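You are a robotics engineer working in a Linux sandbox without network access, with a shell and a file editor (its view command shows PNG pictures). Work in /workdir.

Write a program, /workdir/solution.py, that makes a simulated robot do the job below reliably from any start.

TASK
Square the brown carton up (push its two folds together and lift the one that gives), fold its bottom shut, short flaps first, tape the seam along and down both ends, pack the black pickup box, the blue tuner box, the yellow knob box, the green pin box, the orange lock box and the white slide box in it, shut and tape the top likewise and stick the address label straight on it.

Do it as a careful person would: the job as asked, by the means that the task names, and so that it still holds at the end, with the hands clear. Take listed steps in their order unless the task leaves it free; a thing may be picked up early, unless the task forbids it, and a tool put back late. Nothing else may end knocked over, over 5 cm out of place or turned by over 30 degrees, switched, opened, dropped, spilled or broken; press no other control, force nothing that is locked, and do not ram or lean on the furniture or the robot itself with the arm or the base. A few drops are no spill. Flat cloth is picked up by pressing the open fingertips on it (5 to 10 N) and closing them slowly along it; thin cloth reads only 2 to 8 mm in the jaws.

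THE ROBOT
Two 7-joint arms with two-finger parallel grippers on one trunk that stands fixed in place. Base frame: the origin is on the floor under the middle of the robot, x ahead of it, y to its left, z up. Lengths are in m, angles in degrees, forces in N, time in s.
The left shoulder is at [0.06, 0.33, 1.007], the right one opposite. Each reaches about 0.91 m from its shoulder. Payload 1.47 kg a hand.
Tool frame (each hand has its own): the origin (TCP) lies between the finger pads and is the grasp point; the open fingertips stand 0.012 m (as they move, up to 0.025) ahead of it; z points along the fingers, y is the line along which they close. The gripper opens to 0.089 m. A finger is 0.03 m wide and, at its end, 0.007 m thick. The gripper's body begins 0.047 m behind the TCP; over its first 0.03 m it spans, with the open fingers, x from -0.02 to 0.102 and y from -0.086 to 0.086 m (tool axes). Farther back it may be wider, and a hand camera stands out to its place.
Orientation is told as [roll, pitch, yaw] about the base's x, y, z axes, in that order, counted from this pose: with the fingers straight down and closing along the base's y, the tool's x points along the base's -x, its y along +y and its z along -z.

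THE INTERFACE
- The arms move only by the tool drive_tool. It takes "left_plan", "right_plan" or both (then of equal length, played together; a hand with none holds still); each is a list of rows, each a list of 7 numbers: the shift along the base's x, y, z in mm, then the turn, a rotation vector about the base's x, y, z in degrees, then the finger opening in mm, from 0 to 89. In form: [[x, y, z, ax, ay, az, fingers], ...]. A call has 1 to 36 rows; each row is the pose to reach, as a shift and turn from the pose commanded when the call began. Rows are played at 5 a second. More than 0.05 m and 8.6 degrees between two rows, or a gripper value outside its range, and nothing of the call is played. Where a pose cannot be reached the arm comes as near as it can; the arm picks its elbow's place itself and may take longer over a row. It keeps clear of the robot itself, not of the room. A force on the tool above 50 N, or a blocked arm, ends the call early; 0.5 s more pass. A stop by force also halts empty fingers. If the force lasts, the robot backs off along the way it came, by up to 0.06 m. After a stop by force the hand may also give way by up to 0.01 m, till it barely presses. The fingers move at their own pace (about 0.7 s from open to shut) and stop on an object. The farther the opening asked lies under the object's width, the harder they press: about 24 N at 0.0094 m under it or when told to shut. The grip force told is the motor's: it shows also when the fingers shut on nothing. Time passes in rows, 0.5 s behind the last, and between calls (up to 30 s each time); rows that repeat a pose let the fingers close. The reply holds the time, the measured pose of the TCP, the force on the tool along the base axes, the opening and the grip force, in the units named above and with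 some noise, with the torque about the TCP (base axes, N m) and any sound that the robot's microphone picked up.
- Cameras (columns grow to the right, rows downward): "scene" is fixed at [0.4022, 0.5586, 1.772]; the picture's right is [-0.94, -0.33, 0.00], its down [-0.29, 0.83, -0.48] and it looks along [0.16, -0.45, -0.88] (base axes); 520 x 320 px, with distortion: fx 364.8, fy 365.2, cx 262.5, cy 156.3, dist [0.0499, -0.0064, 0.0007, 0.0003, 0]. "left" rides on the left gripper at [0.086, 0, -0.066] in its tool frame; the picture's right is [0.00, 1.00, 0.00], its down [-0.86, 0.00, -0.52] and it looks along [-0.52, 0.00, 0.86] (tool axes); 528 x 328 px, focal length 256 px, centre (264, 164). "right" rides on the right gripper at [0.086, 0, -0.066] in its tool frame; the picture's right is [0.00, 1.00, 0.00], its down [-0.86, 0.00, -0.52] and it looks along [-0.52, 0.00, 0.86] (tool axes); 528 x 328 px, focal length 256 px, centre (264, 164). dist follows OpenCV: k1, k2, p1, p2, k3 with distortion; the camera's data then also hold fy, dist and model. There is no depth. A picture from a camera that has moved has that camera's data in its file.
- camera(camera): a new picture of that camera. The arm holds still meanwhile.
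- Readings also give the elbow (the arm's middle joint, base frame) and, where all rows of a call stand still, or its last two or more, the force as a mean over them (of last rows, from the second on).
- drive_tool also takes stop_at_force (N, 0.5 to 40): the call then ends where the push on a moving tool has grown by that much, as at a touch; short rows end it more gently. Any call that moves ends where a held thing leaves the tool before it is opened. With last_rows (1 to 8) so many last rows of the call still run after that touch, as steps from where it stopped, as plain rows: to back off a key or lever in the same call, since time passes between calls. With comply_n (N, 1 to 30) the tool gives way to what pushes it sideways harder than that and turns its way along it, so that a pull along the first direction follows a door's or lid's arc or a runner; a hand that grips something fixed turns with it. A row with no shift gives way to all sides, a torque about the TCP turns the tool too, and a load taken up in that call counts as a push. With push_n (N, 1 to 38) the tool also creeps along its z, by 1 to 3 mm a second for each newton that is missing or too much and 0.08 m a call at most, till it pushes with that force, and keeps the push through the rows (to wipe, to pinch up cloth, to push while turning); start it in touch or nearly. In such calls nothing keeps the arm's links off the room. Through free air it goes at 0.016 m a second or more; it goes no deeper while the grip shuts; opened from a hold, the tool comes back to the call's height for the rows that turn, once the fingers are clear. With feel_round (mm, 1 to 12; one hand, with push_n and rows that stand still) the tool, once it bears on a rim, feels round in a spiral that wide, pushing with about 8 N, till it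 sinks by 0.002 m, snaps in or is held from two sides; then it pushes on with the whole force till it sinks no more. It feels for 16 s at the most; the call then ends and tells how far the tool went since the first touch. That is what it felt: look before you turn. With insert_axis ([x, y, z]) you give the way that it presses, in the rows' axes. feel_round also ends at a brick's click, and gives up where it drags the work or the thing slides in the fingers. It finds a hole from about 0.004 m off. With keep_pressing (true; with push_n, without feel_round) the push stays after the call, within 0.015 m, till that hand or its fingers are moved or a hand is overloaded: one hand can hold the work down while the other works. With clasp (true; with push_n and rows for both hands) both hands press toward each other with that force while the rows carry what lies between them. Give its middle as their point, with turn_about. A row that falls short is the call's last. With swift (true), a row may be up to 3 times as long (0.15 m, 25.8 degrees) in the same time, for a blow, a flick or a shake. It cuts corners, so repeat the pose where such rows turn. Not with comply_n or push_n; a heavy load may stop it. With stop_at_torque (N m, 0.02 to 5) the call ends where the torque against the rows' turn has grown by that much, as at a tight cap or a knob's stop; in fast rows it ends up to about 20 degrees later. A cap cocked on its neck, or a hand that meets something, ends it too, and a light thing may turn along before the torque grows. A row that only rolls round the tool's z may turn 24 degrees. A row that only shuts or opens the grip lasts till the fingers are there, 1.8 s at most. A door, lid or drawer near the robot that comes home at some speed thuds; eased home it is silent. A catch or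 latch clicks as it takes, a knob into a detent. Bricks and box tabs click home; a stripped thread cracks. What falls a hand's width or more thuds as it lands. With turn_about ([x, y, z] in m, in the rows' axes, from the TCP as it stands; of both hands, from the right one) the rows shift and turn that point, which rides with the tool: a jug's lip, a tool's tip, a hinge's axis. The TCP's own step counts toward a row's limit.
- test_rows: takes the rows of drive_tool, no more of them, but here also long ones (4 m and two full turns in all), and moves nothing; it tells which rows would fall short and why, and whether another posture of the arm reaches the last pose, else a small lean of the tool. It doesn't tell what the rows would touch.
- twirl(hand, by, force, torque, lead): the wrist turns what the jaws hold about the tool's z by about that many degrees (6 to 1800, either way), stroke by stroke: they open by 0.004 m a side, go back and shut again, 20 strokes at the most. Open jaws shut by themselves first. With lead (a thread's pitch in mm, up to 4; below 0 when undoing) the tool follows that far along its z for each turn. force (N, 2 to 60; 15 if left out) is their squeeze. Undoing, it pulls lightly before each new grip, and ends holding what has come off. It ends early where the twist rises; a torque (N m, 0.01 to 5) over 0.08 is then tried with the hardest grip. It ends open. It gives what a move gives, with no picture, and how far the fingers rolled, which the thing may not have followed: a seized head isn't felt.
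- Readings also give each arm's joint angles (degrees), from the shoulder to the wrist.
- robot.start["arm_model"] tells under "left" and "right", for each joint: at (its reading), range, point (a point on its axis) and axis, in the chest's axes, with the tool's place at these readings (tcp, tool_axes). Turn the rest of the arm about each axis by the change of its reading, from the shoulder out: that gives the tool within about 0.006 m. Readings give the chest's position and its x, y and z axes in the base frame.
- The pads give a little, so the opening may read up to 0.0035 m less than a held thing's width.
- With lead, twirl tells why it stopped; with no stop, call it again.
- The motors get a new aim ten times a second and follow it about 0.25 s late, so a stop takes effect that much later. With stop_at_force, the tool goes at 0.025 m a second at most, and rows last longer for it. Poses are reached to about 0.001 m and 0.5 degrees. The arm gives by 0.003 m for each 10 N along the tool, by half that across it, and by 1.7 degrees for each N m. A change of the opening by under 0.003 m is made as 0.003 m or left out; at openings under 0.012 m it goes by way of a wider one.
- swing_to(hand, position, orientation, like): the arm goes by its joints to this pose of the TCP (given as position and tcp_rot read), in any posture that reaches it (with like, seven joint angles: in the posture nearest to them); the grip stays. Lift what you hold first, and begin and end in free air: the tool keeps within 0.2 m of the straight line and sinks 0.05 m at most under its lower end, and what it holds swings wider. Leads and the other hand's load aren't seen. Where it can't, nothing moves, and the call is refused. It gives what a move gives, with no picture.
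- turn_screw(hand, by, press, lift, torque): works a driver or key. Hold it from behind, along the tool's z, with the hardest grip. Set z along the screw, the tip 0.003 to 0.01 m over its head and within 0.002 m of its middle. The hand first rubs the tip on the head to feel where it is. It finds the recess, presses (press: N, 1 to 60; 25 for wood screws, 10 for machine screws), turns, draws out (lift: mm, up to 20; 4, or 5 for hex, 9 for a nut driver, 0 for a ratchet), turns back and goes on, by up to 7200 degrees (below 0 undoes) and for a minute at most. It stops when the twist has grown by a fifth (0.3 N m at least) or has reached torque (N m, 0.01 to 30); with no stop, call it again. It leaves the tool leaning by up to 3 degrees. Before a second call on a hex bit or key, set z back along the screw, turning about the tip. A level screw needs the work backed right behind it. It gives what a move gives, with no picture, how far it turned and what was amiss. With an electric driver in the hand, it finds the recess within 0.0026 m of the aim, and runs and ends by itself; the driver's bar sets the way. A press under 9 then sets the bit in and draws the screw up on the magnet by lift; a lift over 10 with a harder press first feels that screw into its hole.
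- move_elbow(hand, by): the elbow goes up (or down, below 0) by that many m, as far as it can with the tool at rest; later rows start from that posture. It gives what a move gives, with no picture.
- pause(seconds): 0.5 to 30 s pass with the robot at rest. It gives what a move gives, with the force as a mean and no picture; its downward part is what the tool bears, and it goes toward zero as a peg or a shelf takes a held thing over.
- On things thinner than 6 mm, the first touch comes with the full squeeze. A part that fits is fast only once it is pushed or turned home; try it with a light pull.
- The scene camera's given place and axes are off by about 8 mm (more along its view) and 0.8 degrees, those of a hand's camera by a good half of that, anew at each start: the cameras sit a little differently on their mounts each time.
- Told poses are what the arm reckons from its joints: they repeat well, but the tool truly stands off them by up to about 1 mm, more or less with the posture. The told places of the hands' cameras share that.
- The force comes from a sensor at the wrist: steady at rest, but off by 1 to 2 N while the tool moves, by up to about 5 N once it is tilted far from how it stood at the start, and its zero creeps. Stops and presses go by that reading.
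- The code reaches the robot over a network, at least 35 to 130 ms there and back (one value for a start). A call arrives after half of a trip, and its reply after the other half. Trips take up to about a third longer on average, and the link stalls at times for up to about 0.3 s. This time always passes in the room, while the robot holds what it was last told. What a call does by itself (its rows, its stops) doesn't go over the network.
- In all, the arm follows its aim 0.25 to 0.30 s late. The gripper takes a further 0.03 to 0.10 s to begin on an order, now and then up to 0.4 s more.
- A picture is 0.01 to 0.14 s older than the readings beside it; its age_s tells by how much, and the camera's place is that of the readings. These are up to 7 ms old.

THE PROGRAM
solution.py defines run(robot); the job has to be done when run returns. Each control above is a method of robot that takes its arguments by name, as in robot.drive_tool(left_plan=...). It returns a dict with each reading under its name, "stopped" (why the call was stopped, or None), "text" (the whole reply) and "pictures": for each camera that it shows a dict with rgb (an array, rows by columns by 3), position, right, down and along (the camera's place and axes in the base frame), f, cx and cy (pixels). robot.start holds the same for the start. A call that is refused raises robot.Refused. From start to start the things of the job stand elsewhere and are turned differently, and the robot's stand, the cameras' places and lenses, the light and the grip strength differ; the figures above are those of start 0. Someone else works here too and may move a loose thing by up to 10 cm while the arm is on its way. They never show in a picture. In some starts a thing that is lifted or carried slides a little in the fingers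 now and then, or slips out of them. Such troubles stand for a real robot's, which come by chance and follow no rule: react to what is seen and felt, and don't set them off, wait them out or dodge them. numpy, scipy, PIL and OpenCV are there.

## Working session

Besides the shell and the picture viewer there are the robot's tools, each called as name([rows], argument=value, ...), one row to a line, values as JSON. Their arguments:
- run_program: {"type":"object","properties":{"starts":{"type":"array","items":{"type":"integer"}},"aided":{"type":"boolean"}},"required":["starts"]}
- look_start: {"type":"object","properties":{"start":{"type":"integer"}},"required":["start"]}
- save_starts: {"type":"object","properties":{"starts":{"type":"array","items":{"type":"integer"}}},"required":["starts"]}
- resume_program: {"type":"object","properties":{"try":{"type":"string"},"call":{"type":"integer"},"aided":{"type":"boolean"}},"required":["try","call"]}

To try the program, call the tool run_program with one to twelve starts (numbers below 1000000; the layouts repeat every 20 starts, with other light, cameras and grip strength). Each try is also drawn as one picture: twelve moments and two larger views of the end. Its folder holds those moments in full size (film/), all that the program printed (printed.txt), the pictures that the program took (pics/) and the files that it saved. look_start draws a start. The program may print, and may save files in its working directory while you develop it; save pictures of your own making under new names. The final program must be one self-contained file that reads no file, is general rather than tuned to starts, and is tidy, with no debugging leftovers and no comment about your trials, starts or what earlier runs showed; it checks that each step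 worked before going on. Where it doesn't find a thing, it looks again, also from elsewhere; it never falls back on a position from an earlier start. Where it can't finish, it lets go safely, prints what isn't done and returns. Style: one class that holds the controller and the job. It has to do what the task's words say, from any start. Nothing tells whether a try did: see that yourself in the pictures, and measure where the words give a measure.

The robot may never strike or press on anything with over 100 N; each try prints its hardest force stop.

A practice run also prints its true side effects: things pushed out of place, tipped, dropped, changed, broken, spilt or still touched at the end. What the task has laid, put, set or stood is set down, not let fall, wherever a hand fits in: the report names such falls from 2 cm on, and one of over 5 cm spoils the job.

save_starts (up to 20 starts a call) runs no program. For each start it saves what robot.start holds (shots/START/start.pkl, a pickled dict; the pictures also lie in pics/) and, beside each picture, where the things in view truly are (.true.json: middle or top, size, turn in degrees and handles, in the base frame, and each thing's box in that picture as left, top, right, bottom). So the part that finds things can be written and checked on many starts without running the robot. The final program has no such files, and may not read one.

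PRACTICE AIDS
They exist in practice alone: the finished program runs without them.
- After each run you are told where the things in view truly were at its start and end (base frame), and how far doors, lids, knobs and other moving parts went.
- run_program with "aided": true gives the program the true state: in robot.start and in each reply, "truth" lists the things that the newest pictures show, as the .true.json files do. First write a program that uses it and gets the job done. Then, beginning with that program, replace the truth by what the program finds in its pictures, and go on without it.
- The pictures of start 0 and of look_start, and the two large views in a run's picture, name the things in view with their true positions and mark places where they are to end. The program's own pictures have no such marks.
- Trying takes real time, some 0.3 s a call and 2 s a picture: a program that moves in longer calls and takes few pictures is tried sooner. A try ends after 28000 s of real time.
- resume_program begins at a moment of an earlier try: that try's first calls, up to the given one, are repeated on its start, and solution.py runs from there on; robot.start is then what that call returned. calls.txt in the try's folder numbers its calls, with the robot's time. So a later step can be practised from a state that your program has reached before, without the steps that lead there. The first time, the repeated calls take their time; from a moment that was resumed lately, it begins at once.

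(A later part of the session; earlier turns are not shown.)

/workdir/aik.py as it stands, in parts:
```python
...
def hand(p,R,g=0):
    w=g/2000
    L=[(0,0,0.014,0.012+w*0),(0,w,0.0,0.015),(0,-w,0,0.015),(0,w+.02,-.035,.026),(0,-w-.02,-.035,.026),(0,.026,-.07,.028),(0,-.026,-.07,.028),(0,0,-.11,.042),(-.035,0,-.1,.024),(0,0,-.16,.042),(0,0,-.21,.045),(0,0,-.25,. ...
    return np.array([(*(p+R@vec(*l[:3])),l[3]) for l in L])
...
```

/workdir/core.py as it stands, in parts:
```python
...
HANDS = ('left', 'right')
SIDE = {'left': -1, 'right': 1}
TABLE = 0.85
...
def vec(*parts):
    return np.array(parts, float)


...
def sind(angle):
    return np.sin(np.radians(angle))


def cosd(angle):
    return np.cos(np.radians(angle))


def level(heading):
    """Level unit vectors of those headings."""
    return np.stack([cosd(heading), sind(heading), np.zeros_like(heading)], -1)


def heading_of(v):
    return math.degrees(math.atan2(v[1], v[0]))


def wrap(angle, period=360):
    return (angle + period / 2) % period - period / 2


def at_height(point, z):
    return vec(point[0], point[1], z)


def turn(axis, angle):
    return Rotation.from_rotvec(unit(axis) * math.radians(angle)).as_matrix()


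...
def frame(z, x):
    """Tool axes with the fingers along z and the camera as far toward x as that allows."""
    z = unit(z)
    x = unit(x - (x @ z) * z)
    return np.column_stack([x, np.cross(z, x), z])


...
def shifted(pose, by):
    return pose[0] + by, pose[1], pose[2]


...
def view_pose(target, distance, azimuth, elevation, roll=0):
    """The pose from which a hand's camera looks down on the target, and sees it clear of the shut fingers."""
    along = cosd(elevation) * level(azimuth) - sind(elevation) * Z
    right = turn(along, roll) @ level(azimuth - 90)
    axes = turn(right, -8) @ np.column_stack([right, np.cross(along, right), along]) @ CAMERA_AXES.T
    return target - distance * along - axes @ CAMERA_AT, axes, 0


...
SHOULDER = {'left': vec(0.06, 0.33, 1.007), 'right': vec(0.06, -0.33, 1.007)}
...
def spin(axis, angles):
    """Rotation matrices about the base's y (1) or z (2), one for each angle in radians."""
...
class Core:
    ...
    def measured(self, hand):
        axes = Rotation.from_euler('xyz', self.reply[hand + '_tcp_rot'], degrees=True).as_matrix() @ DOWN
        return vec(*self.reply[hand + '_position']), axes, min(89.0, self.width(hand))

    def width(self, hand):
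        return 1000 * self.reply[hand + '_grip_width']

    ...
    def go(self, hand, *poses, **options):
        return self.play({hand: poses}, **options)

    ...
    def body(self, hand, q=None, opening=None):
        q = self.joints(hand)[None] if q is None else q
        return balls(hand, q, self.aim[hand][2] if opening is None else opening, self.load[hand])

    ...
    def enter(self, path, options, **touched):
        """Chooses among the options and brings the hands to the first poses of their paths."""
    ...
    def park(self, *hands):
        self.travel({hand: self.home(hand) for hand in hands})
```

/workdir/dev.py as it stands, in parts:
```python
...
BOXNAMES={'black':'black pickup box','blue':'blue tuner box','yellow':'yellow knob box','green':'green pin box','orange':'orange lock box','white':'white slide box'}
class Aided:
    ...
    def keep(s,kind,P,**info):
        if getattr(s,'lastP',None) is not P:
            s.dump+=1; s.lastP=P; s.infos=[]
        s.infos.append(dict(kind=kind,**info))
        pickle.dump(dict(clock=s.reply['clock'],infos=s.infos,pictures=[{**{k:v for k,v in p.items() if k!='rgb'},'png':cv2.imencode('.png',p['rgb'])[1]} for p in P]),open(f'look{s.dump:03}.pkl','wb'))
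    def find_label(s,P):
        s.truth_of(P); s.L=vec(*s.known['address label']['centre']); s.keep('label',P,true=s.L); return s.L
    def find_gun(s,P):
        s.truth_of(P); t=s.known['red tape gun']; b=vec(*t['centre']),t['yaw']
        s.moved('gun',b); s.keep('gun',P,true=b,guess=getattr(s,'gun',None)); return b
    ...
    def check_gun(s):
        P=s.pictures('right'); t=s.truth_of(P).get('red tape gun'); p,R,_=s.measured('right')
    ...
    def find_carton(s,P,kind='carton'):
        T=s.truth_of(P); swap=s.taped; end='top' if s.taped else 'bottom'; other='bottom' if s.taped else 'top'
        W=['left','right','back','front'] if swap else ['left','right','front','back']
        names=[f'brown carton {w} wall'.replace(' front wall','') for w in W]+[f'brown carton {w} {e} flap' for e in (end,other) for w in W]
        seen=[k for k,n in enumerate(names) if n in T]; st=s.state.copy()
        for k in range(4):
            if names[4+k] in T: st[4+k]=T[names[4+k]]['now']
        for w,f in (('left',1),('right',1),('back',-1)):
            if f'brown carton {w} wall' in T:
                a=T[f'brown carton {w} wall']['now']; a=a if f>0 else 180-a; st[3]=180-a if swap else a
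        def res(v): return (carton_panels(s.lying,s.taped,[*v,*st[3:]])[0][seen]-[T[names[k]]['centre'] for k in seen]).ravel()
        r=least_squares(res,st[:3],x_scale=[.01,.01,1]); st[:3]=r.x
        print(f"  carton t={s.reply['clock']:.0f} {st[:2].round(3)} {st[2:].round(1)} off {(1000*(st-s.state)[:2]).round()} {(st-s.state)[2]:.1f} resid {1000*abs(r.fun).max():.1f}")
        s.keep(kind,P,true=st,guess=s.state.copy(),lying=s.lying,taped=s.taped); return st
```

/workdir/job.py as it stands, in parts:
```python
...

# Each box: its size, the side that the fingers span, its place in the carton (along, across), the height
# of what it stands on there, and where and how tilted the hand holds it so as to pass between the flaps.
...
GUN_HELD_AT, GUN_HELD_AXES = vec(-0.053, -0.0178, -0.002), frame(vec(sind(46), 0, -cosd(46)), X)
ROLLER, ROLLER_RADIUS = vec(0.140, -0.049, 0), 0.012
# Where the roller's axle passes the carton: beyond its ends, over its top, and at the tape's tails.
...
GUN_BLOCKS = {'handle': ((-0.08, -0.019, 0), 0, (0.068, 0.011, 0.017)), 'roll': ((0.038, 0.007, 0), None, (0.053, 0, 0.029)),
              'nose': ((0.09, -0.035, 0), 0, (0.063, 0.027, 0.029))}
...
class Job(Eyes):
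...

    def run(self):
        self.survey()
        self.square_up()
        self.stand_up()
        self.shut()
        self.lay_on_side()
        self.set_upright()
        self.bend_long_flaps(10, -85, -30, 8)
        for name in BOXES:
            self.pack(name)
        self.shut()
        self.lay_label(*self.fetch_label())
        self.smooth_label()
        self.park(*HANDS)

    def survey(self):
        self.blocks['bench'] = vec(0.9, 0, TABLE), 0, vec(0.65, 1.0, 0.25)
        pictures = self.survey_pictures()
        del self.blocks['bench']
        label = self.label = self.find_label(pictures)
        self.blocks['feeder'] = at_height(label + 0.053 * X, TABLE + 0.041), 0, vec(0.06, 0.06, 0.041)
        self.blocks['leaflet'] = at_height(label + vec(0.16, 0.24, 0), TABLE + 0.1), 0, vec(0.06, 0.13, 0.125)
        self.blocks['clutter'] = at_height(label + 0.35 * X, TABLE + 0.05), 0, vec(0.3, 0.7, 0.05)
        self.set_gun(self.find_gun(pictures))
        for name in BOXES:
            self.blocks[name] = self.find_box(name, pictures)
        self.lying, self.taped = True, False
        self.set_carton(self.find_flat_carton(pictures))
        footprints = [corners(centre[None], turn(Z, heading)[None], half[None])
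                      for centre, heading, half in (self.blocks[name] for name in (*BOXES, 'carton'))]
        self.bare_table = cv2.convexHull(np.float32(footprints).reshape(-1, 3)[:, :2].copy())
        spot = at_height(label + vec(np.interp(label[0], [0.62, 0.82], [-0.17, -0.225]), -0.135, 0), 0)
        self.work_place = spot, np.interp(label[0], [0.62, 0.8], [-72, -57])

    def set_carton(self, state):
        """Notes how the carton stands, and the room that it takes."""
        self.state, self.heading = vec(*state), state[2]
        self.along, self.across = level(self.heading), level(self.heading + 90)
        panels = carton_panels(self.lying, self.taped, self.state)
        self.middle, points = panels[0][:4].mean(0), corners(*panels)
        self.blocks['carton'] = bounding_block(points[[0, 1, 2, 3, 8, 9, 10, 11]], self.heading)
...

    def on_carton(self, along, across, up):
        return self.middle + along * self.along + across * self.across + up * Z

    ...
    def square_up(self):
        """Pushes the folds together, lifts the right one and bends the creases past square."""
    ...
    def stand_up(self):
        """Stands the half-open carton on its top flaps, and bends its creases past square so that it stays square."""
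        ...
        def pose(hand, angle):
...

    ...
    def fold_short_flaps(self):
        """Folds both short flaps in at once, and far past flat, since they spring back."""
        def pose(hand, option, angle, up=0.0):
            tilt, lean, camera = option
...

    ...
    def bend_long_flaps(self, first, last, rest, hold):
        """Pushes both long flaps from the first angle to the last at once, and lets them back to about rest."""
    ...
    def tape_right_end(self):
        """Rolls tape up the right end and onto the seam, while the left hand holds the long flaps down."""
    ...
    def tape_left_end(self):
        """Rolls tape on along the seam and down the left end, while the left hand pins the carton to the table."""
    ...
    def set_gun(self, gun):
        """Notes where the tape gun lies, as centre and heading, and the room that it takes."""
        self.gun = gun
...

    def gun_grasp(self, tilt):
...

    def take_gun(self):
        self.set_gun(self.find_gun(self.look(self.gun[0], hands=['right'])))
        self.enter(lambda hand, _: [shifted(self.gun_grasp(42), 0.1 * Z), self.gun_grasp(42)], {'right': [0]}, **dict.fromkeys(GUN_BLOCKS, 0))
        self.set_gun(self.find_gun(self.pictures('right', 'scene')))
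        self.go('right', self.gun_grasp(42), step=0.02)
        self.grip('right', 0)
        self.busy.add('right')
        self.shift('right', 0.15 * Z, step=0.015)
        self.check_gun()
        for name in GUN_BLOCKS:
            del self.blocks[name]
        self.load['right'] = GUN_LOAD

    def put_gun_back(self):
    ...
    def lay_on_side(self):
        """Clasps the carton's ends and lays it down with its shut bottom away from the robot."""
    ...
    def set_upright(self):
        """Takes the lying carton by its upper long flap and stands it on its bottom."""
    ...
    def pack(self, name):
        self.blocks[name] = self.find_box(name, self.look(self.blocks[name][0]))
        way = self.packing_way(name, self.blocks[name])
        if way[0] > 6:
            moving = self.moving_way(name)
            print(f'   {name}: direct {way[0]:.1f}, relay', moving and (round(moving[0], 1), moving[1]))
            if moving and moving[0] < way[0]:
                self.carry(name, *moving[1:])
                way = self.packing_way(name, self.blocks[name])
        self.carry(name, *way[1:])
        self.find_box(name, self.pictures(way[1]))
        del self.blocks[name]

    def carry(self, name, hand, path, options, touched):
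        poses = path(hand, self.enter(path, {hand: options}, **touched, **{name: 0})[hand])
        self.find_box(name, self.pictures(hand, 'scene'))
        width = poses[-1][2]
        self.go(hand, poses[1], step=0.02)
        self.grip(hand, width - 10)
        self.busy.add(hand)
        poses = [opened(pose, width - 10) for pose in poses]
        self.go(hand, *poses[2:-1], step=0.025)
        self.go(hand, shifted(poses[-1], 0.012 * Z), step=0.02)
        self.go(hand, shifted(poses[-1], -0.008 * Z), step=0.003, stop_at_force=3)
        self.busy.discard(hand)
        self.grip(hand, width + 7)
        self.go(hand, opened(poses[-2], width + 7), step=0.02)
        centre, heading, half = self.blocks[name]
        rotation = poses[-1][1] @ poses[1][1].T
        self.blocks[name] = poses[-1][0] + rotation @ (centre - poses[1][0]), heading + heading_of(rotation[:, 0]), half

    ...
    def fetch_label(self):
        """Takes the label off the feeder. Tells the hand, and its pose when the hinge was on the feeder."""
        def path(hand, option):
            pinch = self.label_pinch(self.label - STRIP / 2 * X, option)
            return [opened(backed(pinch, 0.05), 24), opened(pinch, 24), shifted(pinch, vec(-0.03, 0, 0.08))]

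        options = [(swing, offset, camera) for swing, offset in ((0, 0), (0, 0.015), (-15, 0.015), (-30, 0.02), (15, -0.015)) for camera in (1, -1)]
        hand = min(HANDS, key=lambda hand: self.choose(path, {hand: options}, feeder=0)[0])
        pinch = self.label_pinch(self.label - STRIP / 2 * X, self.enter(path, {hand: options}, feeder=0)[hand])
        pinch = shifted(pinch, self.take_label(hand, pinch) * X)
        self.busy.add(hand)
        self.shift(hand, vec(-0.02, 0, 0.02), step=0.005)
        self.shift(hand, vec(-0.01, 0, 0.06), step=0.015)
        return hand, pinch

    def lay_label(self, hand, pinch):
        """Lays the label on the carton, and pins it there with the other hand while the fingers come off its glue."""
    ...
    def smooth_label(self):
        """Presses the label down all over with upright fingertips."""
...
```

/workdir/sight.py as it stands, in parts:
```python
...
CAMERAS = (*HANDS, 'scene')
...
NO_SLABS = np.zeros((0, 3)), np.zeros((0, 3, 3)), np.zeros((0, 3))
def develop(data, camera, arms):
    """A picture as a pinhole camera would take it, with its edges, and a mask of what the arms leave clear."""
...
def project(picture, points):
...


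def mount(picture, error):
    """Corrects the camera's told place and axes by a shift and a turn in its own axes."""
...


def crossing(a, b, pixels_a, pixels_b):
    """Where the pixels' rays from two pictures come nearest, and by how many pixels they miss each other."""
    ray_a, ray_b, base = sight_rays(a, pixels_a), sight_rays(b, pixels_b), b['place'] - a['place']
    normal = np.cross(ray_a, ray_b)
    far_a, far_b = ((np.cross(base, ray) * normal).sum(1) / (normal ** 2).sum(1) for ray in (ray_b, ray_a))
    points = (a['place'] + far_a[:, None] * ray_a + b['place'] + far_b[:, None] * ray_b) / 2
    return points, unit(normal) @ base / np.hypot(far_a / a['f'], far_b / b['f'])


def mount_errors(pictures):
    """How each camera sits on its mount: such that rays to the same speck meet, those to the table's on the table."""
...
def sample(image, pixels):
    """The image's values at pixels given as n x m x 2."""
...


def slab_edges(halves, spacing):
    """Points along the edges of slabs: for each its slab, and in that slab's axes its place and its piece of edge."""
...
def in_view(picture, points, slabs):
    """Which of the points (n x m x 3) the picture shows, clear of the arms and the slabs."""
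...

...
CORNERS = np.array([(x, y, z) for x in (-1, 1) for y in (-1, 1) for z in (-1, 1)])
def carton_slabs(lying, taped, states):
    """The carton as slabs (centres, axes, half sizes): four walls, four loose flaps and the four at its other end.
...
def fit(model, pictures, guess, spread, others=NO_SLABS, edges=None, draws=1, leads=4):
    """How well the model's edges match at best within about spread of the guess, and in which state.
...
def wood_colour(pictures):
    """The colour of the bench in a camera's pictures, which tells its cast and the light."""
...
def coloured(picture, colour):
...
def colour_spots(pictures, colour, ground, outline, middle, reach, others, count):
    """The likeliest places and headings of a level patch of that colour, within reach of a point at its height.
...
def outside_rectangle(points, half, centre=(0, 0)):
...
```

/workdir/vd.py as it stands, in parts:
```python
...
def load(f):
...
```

View /workdir/v/a.png

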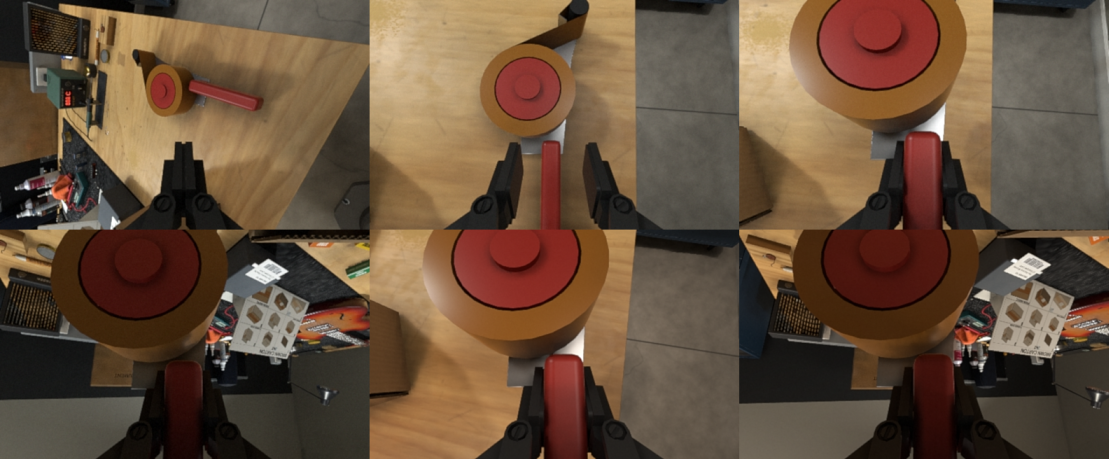

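```bash
cd /workdir; cat > eyes.py <<'E'
from sight import *

# Each box: its size, the side that the fingers span, its place in the carton (along, across), the height
# of what it stands on there, and where and how tilted the hand holds it so as to pass between the flaps.
BOXES = {
    'black': ((0.080, 0.045, 0.032), 1, (-0.031, -0.024), 0.006, 0.004, 5),
    'blue': ((0.075, 0.045, 0.030), 1, (0.031, -0.024), 0.006, 0.004, 5),
    'yellow': ((0.052, 0.042, 0.026), 0, (0.0, 0.043), 0.004, -0.005, 26),
    'green': ((0.052, 0.036, 0.022), 0, (0.0, 0.001), 0.039, 0.0, 10),
    'orange': ((0.050, 0.040, 0.026), 0, (0.0, -0.043), 0.039, 0.004, 4),
    'white': ((0.068, 0.030, 0.030), 0, (0.0, 0.044), 0.030, 0.0, 20),
}
LABEL_HALF, FEEDER_TOP = vec(0.03, 0.038, 0.0002), TABLE + 0.0816

# The tape gun, in its own axes: x toward its nose and z along its roller.
GUN_HEIGHT = TABLE + 0.029
HANDLE, HANDLE_HALF, HUB, HUB_RADIUS = vec(-0.0875, -0.018, 0.002), vec(0.0647, 0.0103, 0.0135), vec(0.0363, 0.0087, 0.026), 0.037
GUN_HELD_AT, GUN_HELD_AXES = vec(-0.053, -0.0178, -0.002), frame(vec(sind(46), 0, -cosd(46)), X)


def ring_edges(centre, radius, count):
    angles = np.arange(count) * 360 / count
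    return np.zeros(count, int), centre - HANDLE + radius * level(angles), 2 * np.pi * radius / count * level(angles + 90)


GUN_EDGES = [np.concatenate(parts) for parts in zip(slab_edges([HANDLE_HALF], 0.008), ring_edges(HUB, HUB_RADIUS, 30),
                                                    ring_edges(HUB, 0.0538, 40), ring_edges(vec(0.1407, -0.051, 0.027), 0.0115, 10))]


def gun_outline(points):
    return np.minimum(np.linalg.norm((points - HUB)[..., :2], axis=-1) - HUB_RADIUS, outside_rectangle(points, HANDLE_HALF, HANDLE))


def gun_seats(states):
    """Where the TCP and the tool's axes are in the gun, for slides along x, y and z and a turn between the pads."""
    return GUN_HELD_AT + states[:, :3], spin(1, np.radians(states[:, 3])) @ GUN_HELD_AXES


def held_gun_slabs(pose, states):
    at, axes = gun_seats(states)
    axes = pose[1] @ axes.transpose(0, 2, 1)
    return pose[0] + np.einsum('nij,nj->ni', axes, HANDLE - at)[:, None], axes[:, None], HANDLE_HALF[None]


def corners(centres, axes, halves):
    return centres[:, None] + (CORNERS * halves[:, None]) @ axes.transpose(0, 2, 1)


def bounding_block(points, heading):
    local = points.reshape(-1, 3) @ turn(Z, heading)
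    return turn(Z, heading) @ (local.max(0) + local.min(0)) / 2, heading, np.ptp(local, axis=0) / 2


class Eyes(Core):

    # ------------------------------------------------------------ looking

    def pictures(self, *cameras):
        arms = np.vstack([self.body(hand)[0] for hand in HANDS])
        pictures = [develop(self.robot.camera(camera=camera)['pictures'][camera], camera, arms) for camera in cameras]
        return self.corrected(pictures) if self.cameras else pictures

    def corrected(self, pictures):
        for picture in pictures:
            error, picture['wood'] = self.cameras[picture['camera']]
            mount(picture, error)
        return pictures

    def calibrate(self, pictures):
        """Learns each camera's colour cast and how it sits on its mount."""
        woods = {camera: wood_colour([picture for picture in pictures if picture['camera'] == camera]) for camera in CAMERAS}
        for picture in pictures:
            picture['wood'] = woods[picture['camera']]
        self.cameras = {camera: (error, woods[camera]) for camera, error in mount_errors(pictures).items()}
        return self.corrected(pictures)

    def look(self, target, distance=0.36, hands=HANDS, other_way=0):
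        """Pictures of the target from the hands' cameras and the scene's."""
        def path(hand, option):
            swing, elevation, roll = option
            return [view_pose(target, distance, heading_of(target - SHOULDER[hand]) + SIDE[hand] * swing, elevation, roll)]

        ways = np.roll([(25, 50), (0, 50), (25, 65), (0, 80), (0, 65), (-20, 55)], -3 * other_way, 0)
        self.enter(path, {hand: [(*way, roll) for way in ways for roll in (0, 90, -90, 180)] for hand in hands})
        return self.pictures(*hands, 'scene')

    def survey_pictures(self):
        """Pictures of the whole bench from five sides with each hand."""
        pictures = []
        for azimuth, elevation, roll in ((0, 80, -60), (35, 62, 60), (0, 60, 0), (-60, 65, 0), (-35, 60, 100)):
            def path(hand, _):
                target = vec(0.56, 0.08 if hand == 'left' else -0.33, TABLE)
                return [view_pose(target, 0.48, -SIDE[hand] * azimuth, elevation, -SIDE[hand] * roll)]

            self.enter(path, {hand: [0] for hand in HANDS})
            pictures += self.pictures(*HANDS)
        return pictures + self.pictures('scene')

    def search(self, name, find, target, hands=HANDS):
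        """What find(pictures, reach) tells, first from near the target, then from other sides and farther around it."""
        for other_way, (distance, reach) in enumerate(((0.36, 0.14), (0.45, 0.25), (None, 0.5))):
            found = find(self.look(target, distance, hands, other_way) if distance else self.survey_pictures(), reach)
            if found is not None:
                return found
        raise RuntimeError(f'{name} is nowhere to be seen')

    def in_the_way(self, but=None):
        """The slabs of the things that may hide another."""
        slabs = [NO_SLABS] + [(centre[None], turn(Z, heading)[None], half[None]) for name, (centre, heading, half) in self.blocks.items()
                              if name in BOXES and name != but]
        if but != 'carton' and 'carton' in self.blocks:
            slabs.append(self.panels)
        return [np.concatenate(parts) for parts in zip(*slabs)]

    # ------------------------------------------------------------ finding

    def find_patch(self, pictures, colour, ground, half, middle, reach, others):
        """How plainly a coloured block of these half sizes lies within reach of the middle, and its centre and heading."""
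        spots = colour_spots(pictures, colour, ground, functools.partial(outside_rectangle, half=half), middle + half[2] * Z, reach, others, 5)
        found = []
        for share, spot in spots:
            if share >= 0.4 * spots[0][0] or not found:
                match, state = fit(functools.partial(rigid_slabs, [0 * Z], [half]), pictures, vec(*spot, middle[2]),
                                   vec(0.012, 0.012, 20, 0), others, leads=2)
                found.append((share, match, state))
        share, match, state = max(found, key=lambda one: one[0] * one[1])
        self.scores = share, match
        return (share > 0.15) * match, state[[0, 1, 3]], state[2]

    def find_label(self, pictures, middle, reach):
        match, centre, heading = self.find_patch(pictures, 'white', 'black', LABEL_HALF, at_height(middle, FEEDER_TOP), reach, NO_SLABS)
        return (centre, wrap(heading, 180)) if match > 0.2 else None

    def find_box(self, name, pictures, middle, reach):
        half = vec(*BOXES[name][0]) / 2
        match, centre, heading = self.find_patch(pictures, name, 'wood', half, at_height(middle, TABLE + half[2]), reach, self.in_the_way(name))
        return (centre, heading, half) if match > 0.28 else None

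    def box_is_at(self, name, pictures, block, slack):
        """Whether the pictures show the box within slack of there."""
        centre, heading, half = block
        others = self.in_the_way(name)
        top = centre + (half * np.dstack(np.meshgrid(*[np.linspace(-0.9, 0.9, 12)] * 2, 1))) @ turn(Z, heading).T
        seen = np.array([in_view(picture, top, others) for picture in pictures])
        share = np.array([sample(coloured(picture, name), project(picture, top)) for picture in pictures])[seen].sum() / (seen.sum() + 10)
        match, state = fit(functools.partial(rigid_slabs, [0 * Z], [half]), pictures, vec(*centre[:2], heading, centre[2]),
                           vec(2 * slack, 2 * slack, 20, 0), others, leads=2)
        self.scores = share, match, 1000 * math.dist(state[:2], centre[:2]), state[2] - heading
        return share > 0.2 and match > 0.2 and math.dist(state[:2], centre[:2]) < slack and abs(state[2] - heading) < 1500 * slack

    def find_gun(self, pictures, middle, reach):
        others, found = self.in_the_way(), []
        for share, spot in colour_spots(pictures, 'red', 'wood', gun_outline, at_height(middle, GUN_HEIGHT + 0.022), reach, others, 3):
            match, state = fit(functools.partial(rigid_slabs, [HANDLE], [HANDLE_HALF]), pictures, vec(*spot, GUN_HEIGHT),
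                               vec(0.015, 0.015, 12, 0), others, GUN_EDGES, leads=2)
            found.append((share, match, state))
        share, match, state = max(found, key=lambda one: one[0] * one[1])
        self.scores = share, match
        return (state[[0, 1, 3]], wrap(state[2])) if share > 0.15 and match > 0.28 else None

    def find_gun_seat(self):
        """How the gun sits in the right hand."""
        match, seat = fit(functools.partial(held_gun_slabs, self.measured('right')), self.pictures('right'), np.zeros(4),
                          vec(0.015, 0.002, 0.01, 10), NO_SLABS, GUN_EDGES)
        self.scores = match,
        return seat if match > 0.2 else None

    def find_carton(self, pictures, guess, reach):
        """The carton's state, first tried near the guess, then up to reach from it."""
        model, flat = functools.partial(carton_slabs, self.lying, self.taped), self.lying and guess[3] < 10
        folds = vec(15, 30, 30, 30, 30) * (0.2 if flat else 1)
        for place, heading, draws in ((0.035, 10, 1), (min(reach, 0.2), 35, 14)):
            match, state = fit(model, pictures, guess, vec(place, place, heading, *folds), self.in_the_way('carton'), draws=draws, leads=4 + draws // 3)
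            self.scores = match, draws
            if match > 0.27:
                return state
        return None
E
python - <<'E'
s=open('job.py').read()
a=s.index('# Each box:'); b=s.index('ROLLER, ROLLER_RADIUS')
s=s[:a]+s[b:]
a=s.index('    def run(self):'); b=s.index('    def on_carton(')
s=s[:a]+'''    def run(self):
        self.cameras = None
        self.survey()
        self.square_up()
        self.stand_up()
        self.shut()
        self.lay_on_side()
        self.set_upright()
        self.bend_long_flaps(10, -85, -30, 8)
        for name in BOXES:
            self.pack(name)
        self.shut()
        self.lay_label(*self.fetch_label())
        self.smooth_label()
        self.park(*HANDS)

    def survey(self):
        """Finds the things of the job, and chooses the place to work on the carton."""
        def found(name, find, target, reach):
            first = find(pictures, target, reach)
            return self.search(name, lambda others, _: find(others, target, reach), target) if first is None else first

        self.blocks = {'bench': (vec(0.9, 0, TABLE), 0, vec(0.65, 1.0, 0.25))}
        self.lying, self.taped = True, False
        pictures = self.calibrate(self.survey_pictures())
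        self.set_label(found('the label', self.find_label, vec(0.7, -0.05, TABLE), (0.22, 0.3)))
        label = self.label
        self.blocks['leaflet'] = at_height(label + vec(0.16, 0.24, 0), TABLE + 0.1), 0, vec(0.06, 0.13, 0.125)
        self.blocks['clutter'] = at_height(label + 0.35 * X, TABLE + 0.05), 0, vec(0.3, 0.7, 0.05)
        self.set_gun(found('the tape gun', self.find_gun, at_height(label + vec(-0.13, -0.4, 0), TABLE), (0.3, 0.35)))
        self.set_carton(found('the carton', lambda others, target, reach: self.find_carton(others, vec(*target[:2], -72, 2, 0, 0, 0, 0), reach),
                              at_height(label + vec(-0.18, -0.17, 0), TABLE), 0.12))
        for name in BOXES:
            self.blocks[name] = found(f'the {name} box', functools.partial(self.find_box, name), at_height(label + vec(-0.17, 0.17, 0), TABLE), (0.19, 0.33))
        del self.blocks['bench']
        footprints = [corners(centre[None], turn(Z, heading)[None], half[None])
                      for centre, heading, half in (self.blocks[name] for name in (*BOXES, 'carton'))]
        self.bare_table = cv2.convexHull(np.float32(footprints).reshape(-1, 3)[:, :2].copy())
        spot = at_height(label + vec(np.interp(label[0], [0.62, 0.82], [-0.17, -0.225]), -0.135, 0), 0)
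        self.work_place = spot, np.interp(label[0], [0.62, 0.8], [-72, -57])

    def set_label(self, label):
        self.label, self.label_axes = label[0], turn(Z, label[1])
        self.blocks['feeder'] = at_height(self.label + 0.053 * self.label_axes[:, 0], TABLE + 0.041), label[1], vec(0.06, 0.06, 0.041)

    def set_carton(self, state):
        """Notes how the carton stands, and the room that it takes."""
        self.state, self.heading = vec(*state), state[2]
        self.along, self.across = level(self.heading), level(self.heading + 90)
        centres, axes, halves = carton_slabs(self.lying, self.taped, self.state[None])
        self.panels = centres[0], axes[0], halves
        self.middle, points = centres[0, :4].mean(0), corners(*self.panels)
        self.blocks['carton'] = bounding_block(points[[0, 1, 2, 3, 8, 9, 10, 11]], self.heading)
        self.blocks['flaps'] = bounding_block(points[4:8], self.heading)

    def see_carton(self, place=None, heading=None, shear=None, short=None, long=None):
        """Looks for the carton, expecting it as last seen but for what is given."""
        state = self.state.copy()
        for index, value in ((slice(0, 2), None if place is None else place[:2]), (2, heading), (3, shear),
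                             (slice(4, 6), short), (slice(6, 8), long)):
            if value is not None:
                state[index] = value
        self.set_carton(state)
        self.set_carton(self.search('the carton', lambda pictures, reach: self.find_carton(pictures, state, reach), self.middle + 0.03 * Z * (not self.lying)))

    def see_box(self, name):
        place = self.blocks[name][0]
        self.blocks[name] = self.search(f'the {name} box', lambda pictures, reach: self.find_box(name, pictures, place, (reach, reach)), place)

    def shut(self):
        self.fold_short_flaps()
        self.bend_long_flaps(min(self.state[6:]) - 15, 96, 40, 3)
        self.take_gun()
        self.tape_right_end()
        self.set_carton([*self.state[:4], 90, 90, 90, 90])
        self.tape_left_end()
        self.put_gun_back()
        self.see_carton()

'''+s[b:]
a=s.index('    def take_gun(self):'); b=s.index("        self.go('right', self.gun_grasp(42), step=0.02)")
s=s[:a]+'''    def check_gun(self):
        seat = self.find_gun_seat()
        if seat is None:
            raise RuntimeError('the tape gun is not in the hand')

    def take_gun(self):
        place = self.gun[0]
        self.set_gun(self.search('the tape gun', lambda pictures, reach: self.find_gun(pictures, place, (reach + 0.15,) * 2), place, ['right']))
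        self.enter(lambda hand, _: [shifted(self.gun_grasp(42), 0.1 * Z), self.gun_grasp(42)], {'right': [0]}, **dict.fromkeys(GUN_BLOCKS, 0))
        gun = self.find_gun(self.pictures('right'), self.gun[0], (0.17, 0.17))
        if gun is None or np.linalg.norm(gun[0] - self.gun[0]) > 0.01 or abs(gun[1] - self.gun[1]) > 5:
            raise RuntimeError('the tape gun is not where it was')
        self.set_gun(gun)
'''+s[b:]
s=s.replace("        self.blocks[name] = self.find_box(name, self.look(self.blocks[name][0]))\n","        self.see_box(name)\n")
s=s.replace("""        self.find_box(name, self.pictures(way[1]))
""","""        if not self.box_is_at(name, self.pictures(way[1]), self.blocks[name], 0.012):
            print('   NOT IN THE CARTON', name)
""")
s=s.replace("""        self.find_box(name, self.pictures(hand, 'scene'))
""","""        if not self.box_is_at(name, self.pictures(hand), self.blocks[name], 0.007):
            print('   NOT WHERE IT WAS', name)
""")
s=s.replace("""        options = [(swing, offset, camera) for swing, offset in ((0, 0), (0, 0.015)""","""        place = self.label
        self.set_label(self.search('the label', lambda pictures, reach: self.find_label(pictures, place, (reach, reach)), place))
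        options = [(swing, offset, camera) for swing, offset in ((0, 0), (0, 0.015)""")
open('job.py','w').write(s)
E
cat > shadow.py <<'E'
"""Dev harness: runs the job on its own vision, logs it against the truth (if aided) and dumps the pictures."""
import sys,pickle,time,traceback,builtins; sys.path.insert(0,'/workdir')
from job import *
from dev import Dev,BOXNAMES
import eyes
np.set_printoptions(linewidth=200,suppress=True)
class Tap:
    def __init__(s,robot): s.r=robot; s.start=robot.start; s.Refused=robot.Refused; s.n=0; s.raw=[]
    def __getattr__(s,k):
        def f(**a):
            r=getattr(s.r,k)(**a); s.n+=1
            if k=='camera': s.raw.append(r)
            return r
        return f
class Shadow(Dev,Job):
    quiet=True; dump=0; known={}
    def say(s,*a): print(f"#{s.robot.n} t={s.reply['clock']:.0f}",*a,flush=True)
    def pictures(s,*cams):
        arms=np.vstack([s.body(h)[0] for h in HANDS]); s.robot.raw=[]; P=Job.pictures(s,*cams)
        for p,r in zip(P,s.robot.raw):
            d=r['pictures'][p['camera']]; p['truth']={t['name']:t for t in r.get('truth',[])}
            p['raw']=dict({k:v for k,v in d.items() if k!='rgb'},camera=p['camera'],arms=arms,truth=p['truth'],png=cv2.imencode('.png',d['rgb'])[1])
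        s.lastpics=P; return P
    def truth_of(s,P):
        T={}
        for p in P: T.update(p['truth'])
        s.known={**s.known,**T}; return T
    def keep(s,kind,P,**info):
        if getattr(s,'lastP',None) is not P: s.dump+=1; s.lastP=P; s.infos=[]
        s.infos.append(dict(kind=kind,blocks=dict(s.blocks),panels=getattr(s,'panels',None),state=getattr(s,'state',None),**info))
        pickle.dump(dict(clock=s.reply['clock'],infos=s.infos,cameras=s.cameras,pictures=[p['raw'] for p in P]),open(f'look{s.dump:03}.pkl','wb'))
    def report(s,what,P,r,t,period,**info):
        s.keep(what.split()[0],P,true=t,found=r,**info)
        err='NONE' if r is None else '' if t is None else f"err {(1000*(r[0]-t[0])).round(1)} {wrap(r[1]-t[1],period):.1f}"
        bad=r is None or (t is not None and (np.linalg.norm(r[0]-t[0])>.005 or abs(wrap(r[1]-t[1],period))>4))
        s.say('BAD'*int(bad),f'd{s.dump}',what,np.round(s.scores,2),err,'' if r is None else f'at {r[0][:2].round(3)} {r[1]:.0f}'); return r
    def true(s,P,name,turned=0):
        t=s.truth_of(P).get(name)
        if t and t.get('tilt',0)>4: s.say('TILTED',name,t['tilt'])
        return t and (vec(*t['centre']),t['yaw']+turned)
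    def find_label(s,P,*a): return s.report('label',P,Job.find_label(s,P,*a),s.true(P,'address label',90),180,args=a)
    def find_gun(s,P,*a): return s.report('gun',P,Job.find_gun(s,P,*a),s.true(P,'red tape gun'),360,args=a)
    def find_box(s,n,P,*a): return s.report('box '+n,P,Job.find_box(s,n,P,*a),s.true(P,BOXNAMES[n]),180,name=n,args=a)
    def box_is_at(s,n,P,block,slack):
        ok=Job.box_is_at(s,n,P,block,slack); s.report(f'is_at {n} {ok}'+' BAD'*(not ok),P,block,s.true(P,BOXNAMES[n]),180,name=n,args=(block,slack)); return ok
    def find_gun_seat(s):
        r=Job.find_gun_seat(s); P=s.lastpics; t=s.truth_of(P).get('red tape gun'); p,R,_=s.measured('right'); s.keep('seat',P,true=t,pose=s.measured('right'))
        if r is not None: at,ax=gun_seats(r[None])
        s.say('BAD'*(r is None),f'd{s.dump} seat',np.round(s.scores,2),r is not None and (r*[1000,1000,1000,1]).round(1),'w',s.width('right'),t and r is not None and f"err {(1000*(-ax[0].T@at[0]-R.T@(vec(*t['centre'])-p))).round(1)}"); return r
    def true_carton(s,P,st):
        T=s.truth_of(P); swap=s.taped; end='top' if s.taped else 'bottom'; other='bottom' if s.taped else 'top'
        W=['left','right','back','front'] if swap else ['left','right','front','back']
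        names=[f'brown carton {w} wall'.replace(' front wall','') for w in W]+[f'brown carton {w} {e} flap' for e in (end,other) for w in W]
        seen=[k for k,n in enumerate(names) if n in T]; st=st.copy()
        if len(seen)<2: return None,0
        for k in range(4):
            if names[4+k] in T: st[4+k]=T[names[4+k]]['now']
        for w,f in (('left',1),('right',1),('back',-1)):
            if f'brown carton {w} wall' in T:
                a=T[f'brown carton {w} wall']['now']; a=a if f>0 else 180-a; st[3]=180-a if swap else a
        r=least_squares(lambda v:(carton_slabs(s.lying,s.taped,vec(*v,*st[3:])[None])[0][0][seen]-[T[names[k]]['centre'] for k in seen]).ravel(),st[:3],x_scale=[.01,.01,1]); st[:3]=r.x
        return st,1000*abs(r.fun).max()
    def find_carton(s,P,guess,reach):
        r=Job.find_carton(s,P,guess,reach); t,res=s.true_carton(P,guess if r is None else r); k=vec(1000,1000,1,1,1,1,1,1)
        s.keep('carton',P,true=t,found=r,guess=guess,lying=s.lying,taped=s.taped,args=(guess,reach))
        bad=r is None or (t is not None and (abs(r-t)*k>[4,4,2,4,12,12,12,12]).any())
        s.say('BAD'*int(bad),f'd{s.dump} carton',np.round(s.scores,2),'NONE' if r is None else (r*k).round().astype(int),'' if t is None else f"err {((r-t)*k).round().astype(int) if r is not None else (t*k).round()}",f'resid {res:.0f}'*int(res>4)); return r
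def main(robot,cls=Shadow,job=lambda s:s.run()):
    out=sys.stdout; sys.stdout=open('log.txt','w',buffering=1); s=cls(Tap(robot)); t=time.time()
    try: job(s); end='finished'
    except Exception as e: traceback.print_exc(file=sys.stdout); end=f'FAILED {e!r}'
    s.say(end); sys.stdout=out; print(end,f"call {s.robot.n} t={s.reply['clock']:.0f} real {time.time()-t:.0f} cpu {time.process_time():.0f}")
E
cat > solution.py <<'E'
import sys; sys.path.insert(0,'/workdir')
import shadow
def run(robot): shadow.main(robot)
E
cp solution.py full_shadow.py
cat > t_eyes.py <<'E'
from vd import *; from job import *; import time
np.set_printoptions(linewidth=200,suppress=True)
class E(Job):
    def __init__(s): s.blocks={}; s.cameras=None
    def survey_pictures(s): return [develop(p,p['camera'],p['arms']) for p in load(f'runs/{run}/look001.pkl')['pictures']]
    def search(s,name,*a): print('search',name,s.scores); raise RuntimeError
for run in ('068_start0','065_start3','068_start11'):
    s=E(); t=time.time()
    try: s.survey()
    except RuntimeError: continue
    print(run,f'{time.time()-t:.0f}s',s.label.round(4),s.gun,s.state.round(3))
    for i in load(f'runs/{run}/look001.pkl')['infos']:
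        if i['kind']=='box': print((1000*(s.blocks[i['name']][0]-i['true'][0])).round(),end='')
    print()
    for k in (9,10,42,43):
        try: P,I=look(f'runs/{run}/look{k:03}.pkl')
        except FileNotFoundError: continue
        s.pictures=lambda *a:P; s.measured=lambda h:I[0]['pose']; r=s.find_gun_seat(); at,ax=gun_seats(r[None]); p,R,_=I[0]['pose']
        print(k,s.scores,(r*[1e3,1e3,1e3,1]).round(1),I[0]['true'] and (1000*(-ax[0].T@at[0]-R.T@(vec(*I[0]['true']['centre'])-p))).round(1))
E
python t_eyes.py
```

```text
068_start0 23s [0.7174 0.0396 0.9316] (array([ 0.59778514, -0.41378422,  0.879     ]), np.float64(11.92406452863247)) [  0.549  -0.145 -61.529   1.913  -1.713   1.024   2.043  -1.386]
[-4. -3.  0.][-5. -3.  0.][-4. -1.  0.][-3. -0.  0.][-3. -1.  0.][-2. -1.  0.]
9 (np.float64(0.7013359798837135),) [-0.9 -0.7  2.9 -0.2] [-0.6 -1.   0.7]
10 (np.float64(0.5347476334094045),) [ 0.8 -0.4  3.4 -0.8] [-2.1 -1.7  0.5]
42 (np.float64(0.6925277866002659),) [-1.  -0.8  2.8  0.3] [-1.2 -1.4  0.7]
43 (np.float64(0.6164453571043442),) [-0.1 -0.1  5.9  1.5] [-2.7 -1.5  2.2]
065_start3 24s [0.7677 0.0408 0.9316] (array([ 0.69499767, -0.41325698,  0.879     ]), np.float64(3.9978932308968353)) [  0.593  -0.171 -73.749   1.47    0.058   0.428   5.812  -0.391]
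[-2.  1.  0.][-2.  1.  0.][-2.  1.  0.][-2.  2.  0.][-1.  1.  0.][-2.  1.  0.]
9 (np.float64(0.7152570060217973),) [ 1.6 -0.8  1.7  0.8] [-1.2 -0.6 -1.3]
10 (np.float64(0.5305932803083381),) [ 2.  -0.2  2.8  0.8] [-1.7 -1.4 -0.8]
068_start11 22s [ 0.7685 -0.1617  0.9316] (array([ 0.68154674, -0.62204172,  0.879     ]), np.float64(-4.004144122243474)) [  0.63   -0.377 -73.316   1.862   0.428   0.001   6.61   -0.039]
[-1. -1.  0.][-1. -1.  0.][-1. -1.  0.][-1. -1.  0.][-1. -0.  0.][-1. -0.  0.]
```

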